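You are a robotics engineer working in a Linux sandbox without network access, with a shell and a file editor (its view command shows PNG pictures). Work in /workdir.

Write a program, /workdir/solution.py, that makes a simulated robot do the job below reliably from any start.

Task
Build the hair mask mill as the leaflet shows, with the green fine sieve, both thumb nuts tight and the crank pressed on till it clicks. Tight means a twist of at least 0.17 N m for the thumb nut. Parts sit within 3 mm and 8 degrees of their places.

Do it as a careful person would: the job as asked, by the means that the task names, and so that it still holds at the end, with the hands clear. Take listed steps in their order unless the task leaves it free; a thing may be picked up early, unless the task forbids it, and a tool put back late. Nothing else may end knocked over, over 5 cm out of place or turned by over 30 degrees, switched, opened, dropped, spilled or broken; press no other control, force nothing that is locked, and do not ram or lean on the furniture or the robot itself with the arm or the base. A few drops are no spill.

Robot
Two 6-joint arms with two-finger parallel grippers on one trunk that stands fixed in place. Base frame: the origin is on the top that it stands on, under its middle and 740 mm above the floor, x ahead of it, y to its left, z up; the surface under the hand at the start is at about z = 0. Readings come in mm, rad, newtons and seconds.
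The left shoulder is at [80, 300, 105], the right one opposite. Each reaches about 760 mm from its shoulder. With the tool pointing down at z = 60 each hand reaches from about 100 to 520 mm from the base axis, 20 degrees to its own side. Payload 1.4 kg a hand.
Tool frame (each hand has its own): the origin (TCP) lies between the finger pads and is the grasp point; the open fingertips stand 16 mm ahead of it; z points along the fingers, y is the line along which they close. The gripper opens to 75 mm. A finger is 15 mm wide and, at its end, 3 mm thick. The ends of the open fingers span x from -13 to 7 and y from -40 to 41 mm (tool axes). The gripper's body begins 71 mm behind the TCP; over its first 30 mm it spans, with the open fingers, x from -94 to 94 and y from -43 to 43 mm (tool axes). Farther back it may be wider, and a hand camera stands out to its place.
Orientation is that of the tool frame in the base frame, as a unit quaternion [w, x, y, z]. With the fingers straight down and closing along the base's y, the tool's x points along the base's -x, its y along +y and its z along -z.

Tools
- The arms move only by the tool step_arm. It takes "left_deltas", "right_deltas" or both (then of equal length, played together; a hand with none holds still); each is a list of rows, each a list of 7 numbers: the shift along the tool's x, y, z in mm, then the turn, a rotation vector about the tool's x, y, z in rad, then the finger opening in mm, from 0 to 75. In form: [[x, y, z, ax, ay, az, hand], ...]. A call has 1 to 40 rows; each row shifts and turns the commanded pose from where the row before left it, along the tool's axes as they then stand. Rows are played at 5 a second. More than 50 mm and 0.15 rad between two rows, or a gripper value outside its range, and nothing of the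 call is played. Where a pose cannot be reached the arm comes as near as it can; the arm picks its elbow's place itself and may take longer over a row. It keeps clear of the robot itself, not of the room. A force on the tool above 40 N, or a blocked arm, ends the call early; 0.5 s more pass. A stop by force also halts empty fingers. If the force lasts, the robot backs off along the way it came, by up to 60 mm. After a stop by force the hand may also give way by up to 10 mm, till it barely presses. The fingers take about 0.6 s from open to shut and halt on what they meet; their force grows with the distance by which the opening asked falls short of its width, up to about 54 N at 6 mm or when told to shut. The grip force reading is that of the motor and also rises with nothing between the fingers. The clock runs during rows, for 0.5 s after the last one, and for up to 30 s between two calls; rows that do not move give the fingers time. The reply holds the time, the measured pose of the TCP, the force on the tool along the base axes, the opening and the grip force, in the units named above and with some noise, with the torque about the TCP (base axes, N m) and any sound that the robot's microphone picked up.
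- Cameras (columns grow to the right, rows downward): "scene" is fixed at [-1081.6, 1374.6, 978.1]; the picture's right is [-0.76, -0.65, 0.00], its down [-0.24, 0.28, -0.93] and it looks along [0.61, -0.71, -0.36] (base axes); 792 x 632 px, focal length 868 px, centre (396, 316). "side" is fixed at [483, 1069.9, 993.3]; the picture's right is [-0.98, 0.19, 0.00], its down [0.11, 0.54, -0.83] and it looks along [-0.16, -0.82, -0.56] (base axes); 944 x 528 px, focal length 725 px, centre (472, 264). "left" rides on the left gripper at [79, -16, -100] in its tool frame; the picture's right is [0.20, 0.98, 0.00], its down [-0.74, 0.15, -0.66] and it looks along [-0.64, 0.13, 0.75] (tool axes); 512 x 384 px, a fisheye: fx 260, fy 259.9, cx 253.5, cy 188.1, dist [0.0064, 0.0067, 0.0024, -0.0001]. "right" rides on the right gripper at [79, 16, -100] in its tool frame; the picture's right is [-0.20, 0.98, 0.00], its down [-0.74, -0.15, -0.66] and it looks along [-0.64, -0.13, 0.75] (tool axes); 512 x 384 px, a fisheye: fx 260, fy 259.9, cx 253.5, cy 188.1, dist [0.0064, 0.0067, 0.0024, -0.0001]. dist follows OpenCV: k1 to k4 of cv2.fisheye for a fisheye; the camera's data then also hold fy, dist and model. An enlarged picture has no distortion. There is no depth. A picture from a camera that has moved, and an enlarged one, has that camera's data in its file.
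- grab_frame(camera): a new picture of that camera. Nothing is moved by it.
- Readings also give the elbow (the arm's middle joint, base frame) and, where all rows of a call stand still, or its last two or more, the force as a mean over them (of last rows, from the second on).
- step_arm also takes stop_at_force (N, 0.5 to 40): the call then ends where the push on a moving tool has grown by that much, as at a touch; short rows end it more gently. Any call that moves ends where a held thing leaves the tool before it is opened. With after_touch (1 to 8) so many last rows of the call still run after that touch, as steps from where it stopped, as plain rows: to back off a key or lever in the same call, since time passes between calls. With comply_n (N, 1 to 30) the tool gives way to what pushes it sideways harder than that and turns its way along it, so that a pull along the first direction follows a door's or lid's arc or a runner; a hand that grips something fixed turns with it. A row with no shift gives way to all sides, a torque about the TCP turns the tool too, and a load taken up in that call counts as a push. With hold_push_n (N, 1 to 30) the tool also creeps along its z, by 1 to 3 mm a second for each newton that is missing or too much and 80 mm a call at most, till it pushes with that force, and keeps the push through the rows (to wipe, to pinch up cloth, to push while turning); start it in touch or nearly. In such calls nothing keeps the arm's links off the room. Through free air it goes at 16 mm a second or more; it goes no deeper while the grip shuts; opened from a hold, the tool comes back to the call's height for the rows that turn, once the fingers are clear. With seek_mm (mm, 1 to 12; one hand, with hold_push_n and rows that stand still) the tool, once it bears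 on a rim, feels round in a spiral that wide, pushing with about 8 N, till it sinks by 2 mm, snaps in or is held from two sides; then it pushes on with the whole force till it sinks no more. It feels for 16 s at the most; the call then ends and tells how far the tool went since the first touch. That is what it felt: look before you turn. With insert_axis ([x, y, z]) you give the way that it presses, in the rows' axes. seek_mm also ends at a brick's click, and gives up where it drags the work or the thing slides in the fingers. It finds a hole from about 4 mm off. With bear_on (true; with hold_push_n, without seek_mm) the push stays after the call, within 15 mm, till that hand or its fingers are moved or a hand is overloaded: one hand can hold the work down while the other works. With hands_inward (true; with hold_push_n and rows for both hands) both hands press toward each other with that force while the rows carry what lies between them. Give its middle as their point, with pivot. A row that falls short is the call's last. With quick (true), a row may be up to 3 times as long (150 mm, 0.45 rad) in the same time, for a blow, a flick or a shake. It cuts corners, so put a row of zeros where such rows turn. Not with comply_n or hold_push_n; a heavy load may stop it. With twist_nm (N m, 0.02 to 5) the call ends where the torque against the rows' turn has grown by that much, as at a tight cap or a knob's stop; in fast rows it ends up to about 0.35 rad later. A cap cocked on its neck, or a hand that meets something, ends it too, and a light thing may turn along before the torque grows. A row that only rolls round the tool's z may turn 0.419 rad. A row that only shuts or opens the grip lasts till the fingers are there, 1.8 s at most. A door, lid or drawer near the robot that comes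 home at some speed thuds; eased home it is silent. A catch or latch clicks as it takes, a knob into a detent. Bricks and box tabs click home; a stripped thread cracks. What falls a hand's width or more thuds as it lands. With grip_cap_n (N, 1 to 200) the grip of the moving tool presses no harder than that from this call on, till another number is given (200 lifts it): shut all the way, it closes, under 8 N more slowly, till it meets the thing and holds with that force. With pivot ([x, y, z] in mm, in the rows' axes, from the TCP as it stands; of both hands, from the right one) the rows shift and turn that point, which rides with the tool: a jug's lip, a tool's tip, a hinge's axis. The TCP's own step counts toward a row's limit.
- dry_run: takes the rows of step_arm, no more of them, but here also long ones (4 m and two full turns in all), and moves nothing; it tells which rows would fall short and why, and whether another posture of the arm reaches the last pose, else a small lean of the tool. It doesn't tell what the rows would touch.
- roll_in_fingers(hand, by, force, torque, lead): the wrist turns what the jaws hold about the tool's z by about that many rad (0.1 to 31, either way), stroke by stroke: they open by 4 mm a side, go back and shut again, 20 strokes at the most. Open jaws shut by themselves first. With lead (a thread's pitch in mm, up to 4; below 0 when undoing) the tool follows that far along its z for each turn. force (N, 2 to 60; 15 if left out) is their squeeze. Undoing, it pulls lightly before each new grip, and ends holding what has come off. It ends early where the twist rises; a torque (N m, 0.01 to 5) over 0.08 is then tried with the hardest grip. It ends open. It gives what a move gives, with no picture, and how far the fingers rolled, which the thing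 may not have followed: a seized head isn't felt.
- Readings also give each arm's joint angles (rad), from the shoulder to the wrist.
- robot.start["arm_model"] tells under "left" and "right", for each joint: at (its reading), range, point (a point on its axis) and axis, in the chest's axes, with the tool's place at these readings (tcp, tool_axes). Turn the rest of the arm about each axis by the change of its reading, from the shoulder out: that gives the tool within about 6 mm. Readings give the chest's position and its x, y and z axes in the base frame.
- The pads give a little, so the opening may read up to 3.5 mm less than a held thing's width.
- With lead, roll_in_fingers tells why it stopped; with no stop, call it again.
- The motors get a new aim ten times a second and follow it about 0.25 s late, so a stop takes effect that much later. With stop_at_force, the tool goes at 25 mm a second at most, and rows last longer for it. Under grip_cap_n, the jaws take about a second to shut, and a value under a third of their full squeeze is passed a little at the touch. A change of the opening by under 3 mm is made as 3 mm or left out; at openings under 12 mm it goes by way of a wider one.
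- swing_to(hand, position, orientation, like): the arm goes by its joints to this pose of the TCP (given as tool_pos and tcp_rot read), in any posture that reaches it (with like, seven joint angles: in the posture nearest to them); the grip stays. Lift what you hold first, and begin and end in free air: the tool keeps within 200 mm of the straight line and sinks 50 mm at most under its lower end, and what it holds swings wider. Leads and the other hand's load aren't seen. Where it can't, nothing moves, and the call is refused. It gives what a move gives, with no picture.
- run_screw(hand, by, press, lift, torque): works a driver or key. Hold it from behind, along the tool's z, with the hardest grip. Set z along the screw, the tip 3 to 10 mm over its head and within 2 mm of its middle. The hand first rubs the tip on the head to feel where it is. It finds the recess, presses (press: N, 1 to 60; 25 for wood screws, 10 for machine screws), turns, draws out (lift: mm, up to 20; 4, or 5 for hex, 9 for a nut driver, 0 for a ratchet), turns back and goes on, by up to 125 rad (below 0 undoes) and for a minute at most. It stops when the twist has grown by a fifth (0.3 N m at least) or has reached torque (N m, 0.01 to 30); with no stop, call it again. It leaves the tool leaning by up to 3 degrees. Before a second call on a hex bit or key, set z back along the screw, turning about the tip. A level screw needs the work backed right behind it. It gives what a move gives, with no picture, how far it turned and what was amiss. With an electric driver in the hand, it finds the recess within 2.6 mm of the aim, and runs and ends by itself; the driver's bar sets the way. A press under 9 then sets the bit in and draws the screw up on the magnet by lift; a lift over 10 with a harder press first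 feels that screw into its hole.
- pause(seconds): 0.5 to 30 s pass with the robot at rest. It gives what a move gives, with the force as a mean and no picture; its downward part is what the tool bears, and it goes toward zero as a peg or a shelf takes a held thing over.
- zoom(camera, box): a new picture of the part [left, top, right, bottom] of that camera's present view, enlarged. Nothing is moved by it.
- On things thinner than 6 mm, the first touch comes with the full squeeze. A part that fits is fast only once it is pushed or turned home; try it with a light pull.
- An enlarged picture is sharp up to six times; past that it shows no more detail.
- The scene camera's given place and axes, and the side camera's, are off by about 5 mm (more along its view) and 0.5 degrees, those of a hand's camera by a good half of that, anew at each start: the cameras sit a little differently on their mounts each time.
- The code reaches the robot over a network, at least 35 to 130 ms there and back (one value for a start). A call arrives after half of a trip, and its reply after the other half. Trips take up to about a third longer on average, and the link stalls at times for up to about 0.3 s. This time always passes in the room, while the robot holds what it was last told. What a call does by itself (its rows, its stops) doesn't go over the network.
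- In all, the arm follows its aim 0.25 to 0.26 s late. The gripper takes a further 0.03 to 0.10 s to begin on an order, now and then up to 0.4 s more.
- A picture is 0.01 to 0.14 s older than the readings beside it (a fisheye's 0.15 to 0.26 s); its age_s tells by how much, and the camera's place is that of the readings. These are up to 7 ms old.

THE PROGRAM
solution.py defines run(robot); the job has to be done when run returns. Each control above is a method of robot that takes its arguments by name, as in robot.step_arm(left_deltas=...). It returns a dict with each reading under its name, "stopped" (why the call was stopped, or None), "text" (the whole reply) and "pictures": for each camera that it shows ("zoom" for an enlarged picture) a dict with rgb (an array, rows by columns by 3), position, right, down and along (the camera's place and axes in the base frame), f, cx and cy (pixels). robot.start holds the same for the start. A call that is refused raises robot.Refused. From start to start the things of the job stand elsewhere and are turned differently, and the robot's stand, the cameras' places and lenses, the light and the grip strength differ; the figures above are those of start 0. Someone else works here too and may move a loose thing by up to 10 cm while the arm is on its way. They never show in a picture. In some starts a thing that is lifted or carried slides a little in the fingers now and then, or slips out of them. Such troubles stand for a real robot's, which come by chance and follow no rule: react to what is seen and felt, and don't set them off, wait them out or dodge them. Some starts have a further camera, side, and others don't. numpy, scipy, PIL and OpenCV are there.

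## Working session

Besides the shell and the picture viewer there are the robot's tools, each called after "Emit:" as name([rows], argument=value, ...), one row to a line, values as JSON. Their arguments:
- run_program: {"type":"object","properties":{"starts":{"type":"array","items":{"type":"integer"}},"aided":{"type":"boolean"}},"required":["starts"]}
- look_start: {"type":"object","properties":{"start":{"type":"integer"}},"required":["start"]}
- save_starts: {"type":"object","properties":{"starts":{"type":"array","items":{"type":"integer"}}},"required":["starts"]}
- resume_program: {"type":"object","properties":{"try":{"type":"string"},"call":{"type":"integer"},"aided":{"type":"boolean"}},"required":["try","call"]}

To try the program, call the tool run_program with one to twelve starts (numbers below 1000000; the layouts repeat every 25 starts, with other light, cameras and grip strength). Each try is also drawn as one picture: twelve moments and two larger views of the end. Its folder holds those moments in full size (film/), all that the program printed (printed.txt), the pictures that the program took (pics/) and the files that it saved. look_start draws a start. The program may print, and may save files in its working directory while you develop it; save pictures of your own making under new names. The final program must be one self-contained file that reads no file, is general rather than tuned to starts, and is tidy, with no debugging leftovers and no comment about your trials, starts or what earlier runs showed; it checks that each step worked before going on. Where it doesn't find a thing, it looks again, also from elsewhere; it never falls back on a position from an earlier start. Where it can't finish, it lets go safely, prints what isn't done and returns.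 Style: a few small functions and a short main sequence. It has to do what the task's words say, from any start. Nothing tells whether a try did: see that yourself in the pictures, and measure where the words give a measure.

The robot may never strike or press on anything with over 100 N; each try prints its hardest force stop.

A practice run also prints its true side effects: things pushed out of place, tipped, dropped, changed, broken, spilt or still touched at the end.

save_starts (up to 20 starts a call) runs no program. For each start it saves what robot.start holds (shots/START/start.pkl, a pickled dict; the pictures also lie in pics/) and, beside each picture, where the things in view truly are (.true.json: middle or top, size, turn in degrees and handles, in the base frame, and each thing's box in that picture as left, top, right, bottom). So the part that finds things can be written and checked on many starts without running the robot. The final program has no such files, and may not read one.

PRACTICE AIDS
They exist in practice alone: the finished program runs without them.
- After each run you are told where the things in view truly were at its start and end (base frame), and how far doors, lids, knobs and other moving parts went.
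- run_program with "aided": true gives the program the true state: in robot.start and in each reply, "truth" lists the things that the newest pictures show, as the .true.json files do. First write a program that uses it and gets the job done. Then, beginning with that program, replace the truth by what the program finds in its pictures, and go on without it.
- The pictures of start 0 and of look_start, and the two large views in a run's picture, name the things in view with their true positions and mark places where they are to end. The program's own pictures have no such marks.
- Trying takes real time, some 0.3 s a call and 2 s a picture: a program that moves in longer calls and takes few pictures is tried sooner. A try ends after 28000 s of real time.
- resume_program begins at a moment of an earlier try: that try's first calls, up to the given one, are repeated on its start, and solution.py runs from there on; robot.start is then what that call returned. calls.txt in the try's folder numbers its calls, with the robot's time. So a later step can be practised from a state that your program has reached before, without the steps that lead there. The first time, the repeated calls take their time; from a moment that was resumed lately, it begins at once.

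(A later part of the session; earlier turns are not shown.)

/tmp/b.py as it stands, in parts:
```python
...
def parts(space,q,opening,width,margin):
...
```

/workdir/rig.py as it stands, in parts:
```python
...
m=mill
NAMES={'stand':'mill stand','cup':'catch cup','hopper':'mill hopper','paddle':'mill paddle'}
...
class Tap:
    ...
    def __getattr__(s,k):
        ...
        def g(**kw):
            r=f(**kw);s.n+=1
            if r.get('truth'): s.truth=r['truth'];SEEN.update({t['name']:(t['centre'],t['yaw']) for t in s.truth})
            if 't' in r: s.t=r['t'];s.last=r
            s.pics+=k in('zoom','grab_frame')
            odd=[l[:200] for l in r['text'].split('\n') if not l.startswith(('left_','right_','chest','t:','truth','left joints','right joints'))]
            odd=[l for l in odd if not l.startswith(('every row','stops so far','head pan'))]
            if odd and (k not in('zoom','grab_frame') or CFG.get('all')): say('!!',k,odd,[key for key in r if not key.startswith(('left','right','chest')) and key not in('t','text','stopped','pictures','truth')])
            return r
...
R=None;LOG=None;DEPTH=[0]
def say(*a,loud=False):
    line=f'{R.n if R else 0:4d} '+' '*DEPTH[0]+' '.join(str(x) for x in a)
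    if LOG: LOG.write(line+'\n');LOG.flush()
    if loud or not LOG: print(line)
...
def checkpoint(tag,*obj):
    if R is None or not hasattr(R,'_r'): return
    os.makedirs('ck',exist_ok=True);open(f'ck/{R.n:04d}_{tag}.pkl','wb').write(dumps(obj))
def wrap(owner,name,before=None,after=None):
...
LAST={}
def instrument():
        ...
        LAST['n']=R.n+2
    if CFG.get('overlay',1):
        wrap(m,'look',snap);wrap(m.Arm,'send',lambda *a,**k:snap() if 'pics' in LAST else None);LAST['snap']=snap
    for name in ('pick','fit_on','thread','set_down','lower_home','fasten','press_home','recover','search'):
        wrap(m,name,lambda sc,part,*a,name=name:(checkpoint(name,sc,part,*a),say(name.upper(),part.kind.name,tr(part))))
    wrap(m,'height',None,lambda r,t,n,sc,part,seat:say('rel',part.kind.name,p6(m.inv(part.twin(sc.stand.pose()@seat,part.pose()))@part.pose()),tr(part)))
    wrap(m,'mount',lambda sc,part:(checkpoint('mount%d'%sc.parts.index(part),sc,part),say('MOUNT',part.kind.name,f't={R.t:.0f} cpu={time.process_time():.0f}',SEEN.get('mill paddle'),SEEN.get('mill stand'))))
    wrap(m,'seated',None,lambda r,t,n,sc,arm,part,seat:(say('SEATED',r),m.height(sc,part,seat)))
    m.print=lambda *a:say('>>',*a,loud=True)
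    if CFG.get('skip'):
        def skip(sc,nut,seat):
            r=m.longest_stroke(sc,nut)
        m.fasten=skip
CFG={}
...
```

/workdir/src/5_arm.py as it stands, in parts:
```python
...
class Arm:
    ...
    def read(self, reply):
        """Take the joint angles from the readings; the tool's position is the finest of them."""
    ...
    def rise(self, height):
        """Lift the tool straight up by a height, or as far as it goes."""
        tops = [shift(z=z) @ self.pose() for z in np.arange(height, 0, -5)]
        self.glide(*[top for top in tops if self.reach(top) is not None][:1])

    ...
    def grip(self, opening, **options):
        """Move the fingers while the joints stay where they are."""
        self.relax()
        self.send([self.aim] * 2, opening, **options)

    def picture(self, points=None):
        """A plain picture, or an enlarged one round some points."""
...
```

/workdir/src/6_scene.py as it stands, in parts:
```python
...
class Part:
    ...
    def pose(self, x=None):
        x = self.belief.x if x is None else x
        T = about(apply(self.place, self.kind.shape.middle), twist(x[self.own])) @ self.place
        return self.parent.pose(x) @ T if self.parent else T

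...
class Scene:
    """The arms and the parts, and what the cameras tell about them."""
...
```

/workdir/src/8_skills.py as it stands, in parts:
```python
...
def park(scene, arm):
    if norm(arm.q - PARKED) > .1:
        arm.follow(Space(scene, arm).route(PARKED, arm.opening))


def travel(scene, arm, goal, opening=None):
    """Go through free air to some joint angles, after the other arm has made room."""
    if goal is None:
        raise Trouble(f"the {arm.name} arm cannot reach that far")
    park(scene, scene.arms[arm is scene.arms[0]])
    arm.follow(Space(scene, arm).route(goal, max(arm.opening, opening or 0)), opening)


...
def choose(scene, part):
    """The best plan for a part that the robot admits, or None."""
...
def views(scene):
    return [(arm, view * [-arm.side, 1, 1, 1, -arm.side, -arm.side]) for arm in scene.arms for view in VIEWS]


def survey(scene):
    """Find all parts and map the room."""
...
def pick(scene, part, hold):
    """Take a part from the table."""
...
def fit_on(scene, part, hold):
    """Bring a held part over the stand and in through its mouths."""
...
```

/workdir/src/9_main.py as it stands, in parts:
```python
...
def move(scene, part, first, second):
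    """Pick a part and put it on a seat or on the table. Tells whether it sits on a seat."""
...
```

```bash
cd /workdir && cat > /tmp/e.py <<'EOF'
s=open('rig.py').read()
s=s.replace("""            r=f(**kw);s.n+=1
""","""            if k=='step_arm' and LAST.get('drop'):
                key=[a for a in kw if a.endswith('_deltas')][0];n=min(LAST.pop('drop'),len(kw[key])-1);w=s.last[key[:-7]+'_gripper_width']
                rows=[list(x) for x in kw[key][:n+1]]
                for x in rows[n-1:]: x[6]=min(75,w+12)
                f(**{key:rows});r=dict(f(**{key:[[0]*7]*4}));r['stopped']='DROPPED';s.n+=2;say('DROP at row',n)
            else: r=f(**kw);s.n+=1
""")
s=s.replace("    m.print=","""    if CFG.get('drop'):
        import random;done=set();rnd=random.Random(int(R.start['left_tool_pos'][0]*10+R.start['right_tool_pos'][2]*1000)+CFG.get('seed',0))
        def arm_drop(sc,part,*a):
            i=sc.parts.index(part)
            if i not in done and (CFG['drop']==1 or i in CFG['drop']): done.add(i);LAST['drop']=rnd.randint(*CFG.get('rows',[2,8]))
        wrap(m,'fit_on',arm_drop)
    m.print=""")
open('rig.py','w').write(s)
EOF
./r /tmp/e.py; cp exp.py bak/exp_movestand.py; cat > exp.py <<'EOF'
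import rig
from rig import m,say
import numpy as np
DEG=np.pi/180
def main(robot):
    scene=m.Scene(robot);m.survey(scene)
    for part in scene.parts[1:]:
        try:
            if part.place is None: continue
            holds=m.choose(scene,part)
            if holds and holds[1].seat is None:
                m.move(scene,part,*holds);holds=m.choose(scene,part)
            if not holds or holds[1].seat is None: continue
            m.pick(scene,part,holds[0]);before=part.pose()[:3,3].round()
            try: m.fit_on(scene,part,holds[1])
            except m.Trouble: pass
            at=part.pose()[:3,3].round();arm=holds[0].arm;part.parent=part.place=None
            m.park(scene,arm);robot.grab_frame(camera='scene')
            say('FELL',part.kind.name,before,at,[(t['centre'],t['yaw'],t.get('tilt')) for t in rig.R.truth if t['name']==rig.NAMES.get(part.kind.name,part.kind.name)],loud=True)
        except m.Trouble as e:
            say('skip',e,loud=True)
            for a in scene.arms: a.grip(60);a.rise(50)
            part.parent=part.place=None
    pics=[]
    for arm,view in m.views(scene):
        m.travel(scene,arm,view,0);pics.append(arm.picture())
    for a in scene.arms: m.park(scene,a)
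    rig.checkpoint('fallen',scene,pics)
EOF
echo '{"skip":1,"keep":0,"exp":1,"drop":1,"overlay":0}' > cfg.json
```

```text
(no output)
```

Emit:
run_program(starts=[218,220,223,232], aided=true)

```text
start 218: the program ran to its end; ended at 480 s after 334 calls; force stops 0; side effects: none; picture: runs/041_start218/film.png
truly, at the start (base frame, mm): catch cup middle [393.0, -245.0, 29.0], turned 171.0 degrees; mill hopper middle [408.0, -379.0, 23.0], turned -39.0 degrees; fine sieve middle [446.0, -3.0, 13.0], turned -50.0 degrees; bridge bar middle [179.0, 66.0, 5.0], turned 158.0 degrees; spacer ring middle [191.0, -496.0, 5.0], turned -67.0 degrees; thumb nut middle [374.0, 86.0, 7.0], turned -72.0 degrees; thumb nut middle [426.0, -151.0, 7.0], turned 85.0 degrees; crank middle [192.0, -90.0, 10.0], turned -71.0 degrees; red comb row middle [411.0, 297.0, 21.0], turned -90.0 degrees; yellow comb row middle [411.0, 261.0, 21.0], turned -90.0 degrees; blue comb row middle [411.0, 333.0, 21.0], turned -90.0 degrees; green comb row middle [411.0, 369.0, 21.0], turned -90.0 degrees; thumb screw middle [396.0, 198.0, 16.0], turned -90.0 degrees; brush back middle [291.0, 312.0, 16.0], turned -90.0 degrees; coarse sieve middle [266.0, -252.0, 13.0], turned -90.0 degrees; mill stand middle [331.0, -102.0, 70.0], turned -90.0 degrees
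truly, at the end (base frame, mm): catch cup middle [483.0, -195.0, 27.0], turned 128.0 degrees; mill hopper middle [467.0, -347.0, 23.0], turned -70.0 degrees; fine sieve middle [442.0, 0.0, 13.0], turned -50.0 degrees; bridge bar middle [201.0, 3.0, 5.0], turned 144.0 degrees; spacer ring middle [331.0, -394.0, 10.0], turned -108.0 degrees; thumb nut middle [380.0, 66.0, 7.0], turned -74.0 degrees; thumb nut middle [425.0, -152.0, 7.0], turned 85.0 degrees; crank middle [182.0, -96.0, 19.0], turned -146.0 degrees; brush back middle [291.0, 312.0, 16.0], turned -90.0 degrees; coarse sieve middle [266.0, -252.0, 13.0], turned -90.0 degrees; thumb screw middle [396.0, 198.0, 16.0], turned -90.0 degrees; red comb row middle [411.0, 297.0, 21.0], turned -90.0 degrees; blue comb row middle [411.0, 333.0, 21.0], turned -90.0 degrees; yellow comb row middle [411.0, 261.0, 21.0], turned -90.0 degrees; green comb row middle [411.0, 369.0, 21.0], turned -90.0 degrees; brush cushion middle [283.0, 503.0, 6.0], turned -5.0 degrees
  67 FELL cup [ 397. -244.   16.] [ 399. -213.  132.] [([483.0, -195.0, 27.0], 128.0, 86)]
  91 FELL hopper [ 412. -379.   13.] [ 429. -349.   85.] [([467.0, -347.0, 23.0], -70.0, 0)]
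 115 FELL fine sieve [446.   3.  12.] [440.  -4.  57.] [([442.0, 0.0, 13.0], -50.0, 0)]
 139 FELL paddle [ 152. -358.   23.] [ 170. -362.   33.] [([151.0, -362.0, 36.0], -175.0, 0)]
 162 FELL bridge bar [181.  70.  16.] [202.  16.  71.] [([201.0, 3.0, 5.0], 144.0, 0)]
 185 FELL thumb nut [375.  90.  12.] [373.  59.  53.] [([380.0, 66.0, 7.0], -74.0, 0), ([426.0, -151.0, 7.0], 85.0, 0)]
 209 FELL thumb nut [ 431. -152.   14.] [ 435. -150.   49.] [([380.0, 66.0, 7.0], -74.0, 0), ([425.0, -152.0, 7.0], 85.0, 0)]
 232 FELL spacer ring [ 198. -498.   19.] [ 336. -378.  100.] [([331.0, -394.0, 10.0], -108.0, 90)]
 280 FELL crank [198. -88.  18.] [197. -89.  23.] [([182.0, -96.0, 19.0], -146.0, 0)]
 334 calls 334 pics 101 t 480 wall 738 cpu 58

start 220: the program ran to its end; ended at 486 s after 333 calls; force stops 0; side effects: none; picture: runs/041_start220/film.png
truly, at the start (base frame, mm): catch cup middle [366.0, -259.0, 29.0], turned -154.0 degrees; mill hopper middle [382.0, -490.0, 23.0], turned 142.0 degrees; fine sieve middle [178.0, -70.0, 13.0], turned 114.0 degrees; mill paddle middle [96.0, -443.0, 36.0], turned -26.0 degrees; bridge bar middle [462.0, 13.0, 5.0], turned 5.0 degrees; spacer ring middle [177.0, -327.0, 5.0], turned 89.0 degrees; thumb nut middle [142.0, 2.0, 7.0], turned -81.0 degrees; thumb nut middle [130.0, -153.0, 7.0], turned 90.0 degrees; crank middle [317.0, 111.0, 10.0], turned 33.0 degrees; red comb row middle [411.0, 297.0, 21.0], turned -90.0 degrees; yellow comb row middle [411.0, 261.0, 21.0], turned -90.0 degrees; blue comb row middle [411.0, 333.0, 21.0], turned -90.0 degrees; green comb row middle [411.0, 369.0, 21.0], turned -90.0 degrees; thumb screw middle [396.0, 198.0, 16.0], turned -90.0 degrees; brush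 back middle [291.0, 312.0, 16.0], turned -90.0 degrees; coarse sieve middle [266.0, -252.0, 13.0], turned -90.0 degrees
truly, at the end (base frame, mm): catch cup middle [448.0, -199.0, 27.0], turned -75.0 degrees; mill hopper middle [379.0, -488.0, 23.0], turned 142.0 degrees; fine sieve middle [248.0, -48.0, 13.0], turned 110.0 degrees; mill paddle middle [136.0, -456.0, 36.0], turned 11.0 degrees; bridge bar middle [461.0, 13.0, 5.0], turned -52.0 degrees; spacer ring middle [191.0, -331.0, 5.0], turned 93.0 degrees; thumb nut middle [255.0, -37.0, 15.0], turned 142.0 degrees; thumb nut middle [251.0, -130.0, 7.0], turned 87.0 degrees; crank middle [373.0, 131.0, 10.0], turned 50.0 degrees; brush back middle [291.0, 312.0, 16.0], turned -90.0 degrees; coarse sieve middle [266.0, -252.0, 13.0], turned -90.0 degrees; thumb screw middle [396.0, 198.0, 16.0], turned -90.0 degrees; red comb row middle [411.0, 297.0, 21.0], turned -90.0 degrees; blue comb row middle [411.0, 333.0, 21.0], turned -90.0 degrees; yellow comb row middle [411.0, 261.0, 21.0], turned -90.0 degrees; green comb row middle [411.0, 369.0, 21.0], turned -90.0 degrees
  67 FELL cup [ 368. -259.   16.] [ 369. -212.  144.] [([448.0, -199.0, 27.0], -75.0, 86)]
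  90 FELL hopper [ 388. -487.   14.] [ 399. -486.   46.] [([379.0, -488.0, 23.0], 142.0, 0)]
 113 FELL fine sieve [179. -70.  18.] [260. -70. 104.] [([254.0, -52.0, 13.0], 109.0, 0)]
 136 FELL paddle [ 104. -442.   19.] [ 156. -456.   43.] [([136.0, -456.0, 36.0], 11.0, 0)]
 160 FELL bridge bar [461.  15.  12.] [448.   4. 215.] [([461.0, 13.0, 5.0], -52.0, 180)]
 183 FELL thumb nut [144.   1.  14.] [ 297. -105.  164.] [([255.0, -37.0, 15.0], 142.0, 90), ([130.0, -153.0, 7.0], 90.0, 0)]
 206 FELL thumb nut [ 134. -153.   18.] [ 254. -137.  135.] [([255.0, -37.0, 15.0], 142.0, 90), ([251.0, -130.0, 7.0], 87.0, 0)]
 229 FELL spacer ring [ 184. -328.   19.] [ 206. -340.   45.] [([191.0, -331.0, 5.0], 93.0, 0)]
 279 FELL crank [341.  85.  13.] [341.  86. 149.] [([373.0, 131.0, 10.0], 50.0, 90)]
 333 calls 333 pics 101 t 486 wall 749 cpu 56

start 223: the program ran to its end; ended at 463 s after 317 calls; force stops 0; side effects: none; picture: runs/041_start223/film.png
truly, at the start (base frame, mm): catch cup middle [384.0, -105.0, 29.0], turned -46.0 degrees; mill hopper middle [381.0, -298.0, 23.0], turned 177.0 degrees; fine sieve middle [171.0, -37.0, 13.0], turned 169.0 degrees; mill paddle middle [279.0, -187.0, 36.0], turned -94.0 degrees; bridge bar middle [467.0, 48.0, 5.0], turned -60.0 degrees; spacer ring middle [144.0, -122.0, 5.0], turned -86.0 degrees; thumb nut middle [239.0, 66.0, 7.0], turned 114.0 degrees; thumb nut middle [168.0, 174.0, 7.0], turned -7.0 degrees; crank middle [474.0, 212.0, 10.0], turned 89.0 degrees; thumb screw middle [396.0, 348.0, 16.0], turned -90.0 degrees; yellow comb row middle [411.0, 411.0, 21.0], turned -90.0 degrees; red comb row middle [411.0, 447.0, 21.0], turned -90.0 degrees; blue comb row middle [411.0, 483.0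, 21.0], turned -90.0 degrees; brush back middle [291.0, 462.0, 16.0], turned -90.0 degrees; green comb row middle [411.0, 519.0, 21.0], turned -90.0 degrees; coarse sieve middle [266.0, -102.0, 13.0], turned -90.0 degrees
truly, at the end (base frame, mm): catch cup middle [389.0, -100.0, 29.0], turned -46.0 degrees; mill hopper middle [385.0, -299.0, 23.0], turned 179.0 degrees; fine sieve middle [225.0, -38.0, 13.0], turned -179.0 degrees; mill paddle middle [301.0, -161.0, 36.0], turned -93.0 degrees; bridge bar middle [429.0, 40.0, 5.0], turned -73.0 degrees; thumb nut middle [273.0, 64.0, 7.0], turned 138.0 degrees; thumb nut middle [172.0, 169.0, 7.0], turned -3.0 degrees; crank middle [469.0, 200.0, 10.0], turned 179.0 degrees; thumb screw middle [396.0, 348.0, 16.0], turned -90.0 degrees; brush back middle [291.0, 462.0, 16.0], turned -90.0 degrees; yellow comb row middle [411.0, 411.0, 21.0], turned -90.0 degrees; red comb row middle [411.0, 447.0, 21.0], turned -90.0 degrees; coarse sieve middle [266.0, -102.0, 13.0], turned -90.0 degrees; blue comb row middle [411.0, 483.0, 21.0], turned -90.0 degrees; mill stand middle [331.0, 48.0, 70.0], turned -90.0 degrees; green comb row middle [411.0, 519.0, 21.0], turned -90.0 degrees
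  67 FELL cup [ 382. -105.   17.] [382. -77.  69.] [([389.0, -100.0, 29.0], -46.0, 0)]
  90 FELL hopper [ 380. -296.   16.] [ 376. -284.   15.] [([385.0, -299.0, 23.0], 179.0, 0)]
 113 FELL fine sieve [169. -34.  14.] [228. -21.  98.] [([225.0, -38.0, 13.0], -179.0, 0)]
 136 FELL paddle [ 280. -187.   18.] [ 303. -154.   56.] [([301.0, -161.0, 36.0], -93.0, 0)]
 161 FELL bridge bar [461.  54.   7.] [416.  37. 100.] [([429.0, 40.0, 5.0], -73.0, 0)]
 184 FELL thumb nut [236.  71.  17.] [273.  77. 101.] [([273.0, 64.0, 7.0], 138.0, 0), ([168.0, 174.0, 7.0], -7.0, 0)]
 210 FELL thumb nut [166. 172.  12.] [173. 165.  28.] [([273.0, 64.0, 7.0], 138.0, 0), ([172.0, 169.0, 7.0], -3.0, 0)]
 234 FELL spacer ring [ 143. -118.   11.] [ 169. -113.   53.] [([150.0, -117.0, 5.0], -84.0, 0)]
 317 calls 317 pics 94 t 463 wall 701 cpu 51

start 232: the program ran to its end; ended at 466 s after 340 calls; force stops 0; side effects: none; picture: runs/041_start232/film.png
truly, at the start (base frame, mm): catch cup middle [157.0, 3.0, 29.0], turned -150.0 degrees; mill hopper middle [461.0, -352.0, 23.0], turned -83.0 degrees; fine sieve middle [227.0, -303.0, 13.0], turned -98.0 degrees; mill paddle middle [349.0, -429.0, 36.0], turned -53.0 degrees; bridge bar middle [453.0, 62.0, 5.0], turned -132.0 degrees; spacer ring middle [281.0, -371.0, 5.0], turned -90.0 degrees; thumb nut middle [355.0, 133.0, 7.0], turned -7.0 degrees; thumb nut middle [427.0, 216.0, 7.0], turned 64.0 degrees; crank middle [449.0, -78.0, 10.0], turned -91.0 degrees; thumb screw middle [396.0, 298.0, 16.0], turned -90.0 degrees; yellow comb row middle [411.0, 361.0, 21.0], turned -90.0 degrees; red comb row middle [411.0, 397.0, 21.0], turned -90.0 degrees; blue comb row middle [411.0, 433.0, 21.0], turned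 -90.0 degrees; brush back middle [291.0, 412.0, 16.0], turned -90.0 degrees; green comb row middle [411.0, 469.0, 21.0], turned -90.0 degrees; coarse sieve middle [266.0, -152.0, 13.0], turned -90.0 degrees
truly, at the end (base frame, mm): catch cup middle [218.0, -63.0, 27.0], turned -143.0 degrees; mill hopper middle [401.0, -248.0, 23.0], turned -28.0 degrees; fine sieve middle [235.0, -299.0, 13.0], turned -96.0 degrees; mill paddle middle [349.0, -427.0, 36.0], turned -66.0 degrees; bridge bar middle [410.0, 56.0, 5.0], turned -98.0 degrees; spacer ring middle [396.0, -259.0, 5.0], turned 118.0 degrees; thumb nut middle [387.0, 114.0, 7.0], turned 127.0 degrees; thumb nut middle [418.0, 155.0, 7.0], turned 52.0 degrees; crank middle [417.0, -161.0, 10.0], turned -60.0 degrees; brush back middle [291.0, 412.0, 16.0], turned -90.0 degrees; thumb screw middle [396.0, 298.0, 16.0], turned -90.0 degrees; yellow comb row middle [411.0, 361.0, 21.0], turned -90.0 degrees; coarse sieve middle [266.0, -152.0, 13.0], turned -90.0 degrees; red comb row middle [411.0, 397.0, 21.0], turned -90.0 degrees; blue comb row middle [411.0, 433.0, 21.0], turned -90.0 degrees; green comb row middle [411.0, 469.0, 21.0], turned -90.0 degrees
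  67 FELL cup [153.   6.  16.] [181.  -4.  33.] [([218.0, -63.0, 27.0], -143.0, 86)]
 116 FELL hopper [ 385. -246.   17.] [ 382. -220.   29.] [([401.0, -248.0, 23.0], -28.0, 0)]
 139 FELL fine sieve [ 224. -305.   20.] [ 235. -292.   40.] [([235.0, -299.0, 13.0], -96.0, 0)]
 162 FELL paddle [ 349. -427.   16.] [ 355. -412.   25.] [([349.0, -427.0, 36.0], -66.0, 0)]
 187 FELL bridge bar [449.  60.  23.] [389.  37. 177.] [([410.0, 56.0, 5.0], -98.0, 0)]
 210 FELL thumb nut [348. 134.  13.] [353. 123.  79.] [([387.0, 114.0, 7.0], 127.0, 180), ([427.0, 216.0, 7.0], 64.0, 0)]
 233 FELL thumb nut [421. 218.  12.] [397. 140. 107.] [([387.0, 114.0, 7.0], 127.0, 180), ([418.0, 155.0, 7.0], 52.0, 0)]
 257 FELL spacer ring [ 277. -374.   19.] [ 367. -234.   98.] [([396.0, -259.0, 5.0], 118.0, 0)]
 340 calls 340 pics 102 t 466 wall 747 cpu 50
```

```bash
cd /workdir && cat > /tmp/m.py <<'EOF'
import glob,cv2,numpy as np
d='runs/040_start236'
calls=[l.split() for l in open(d+'/calls.txt')]
ns=[int(c[0]) for c in calls if c[-1] in('zoom','grab_frame')]
fs=sorted((f for f in glob.glob(d+'/pics/*.png') if '/000_' not in f),key=lambda f:int(f.split('/')[-1].split('_')[0]))
sel=[f for n,f in zip(ns,fs) if 228<n<=291]
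ims=[cv2.resize(cv2.imread(f),(400,300),interpolation=cv2.INTER_AREA) for f in sel]
ims+=[ims[0]*0]*(16-len(ims))
cv2.imwrite('pics/a.png',np.vstack([np.hstack(ims[i:i+4]) for i in range(0,16,4)]))
print(len(sel))
EOF
./r /tmp/m.py
```

```text
14
```

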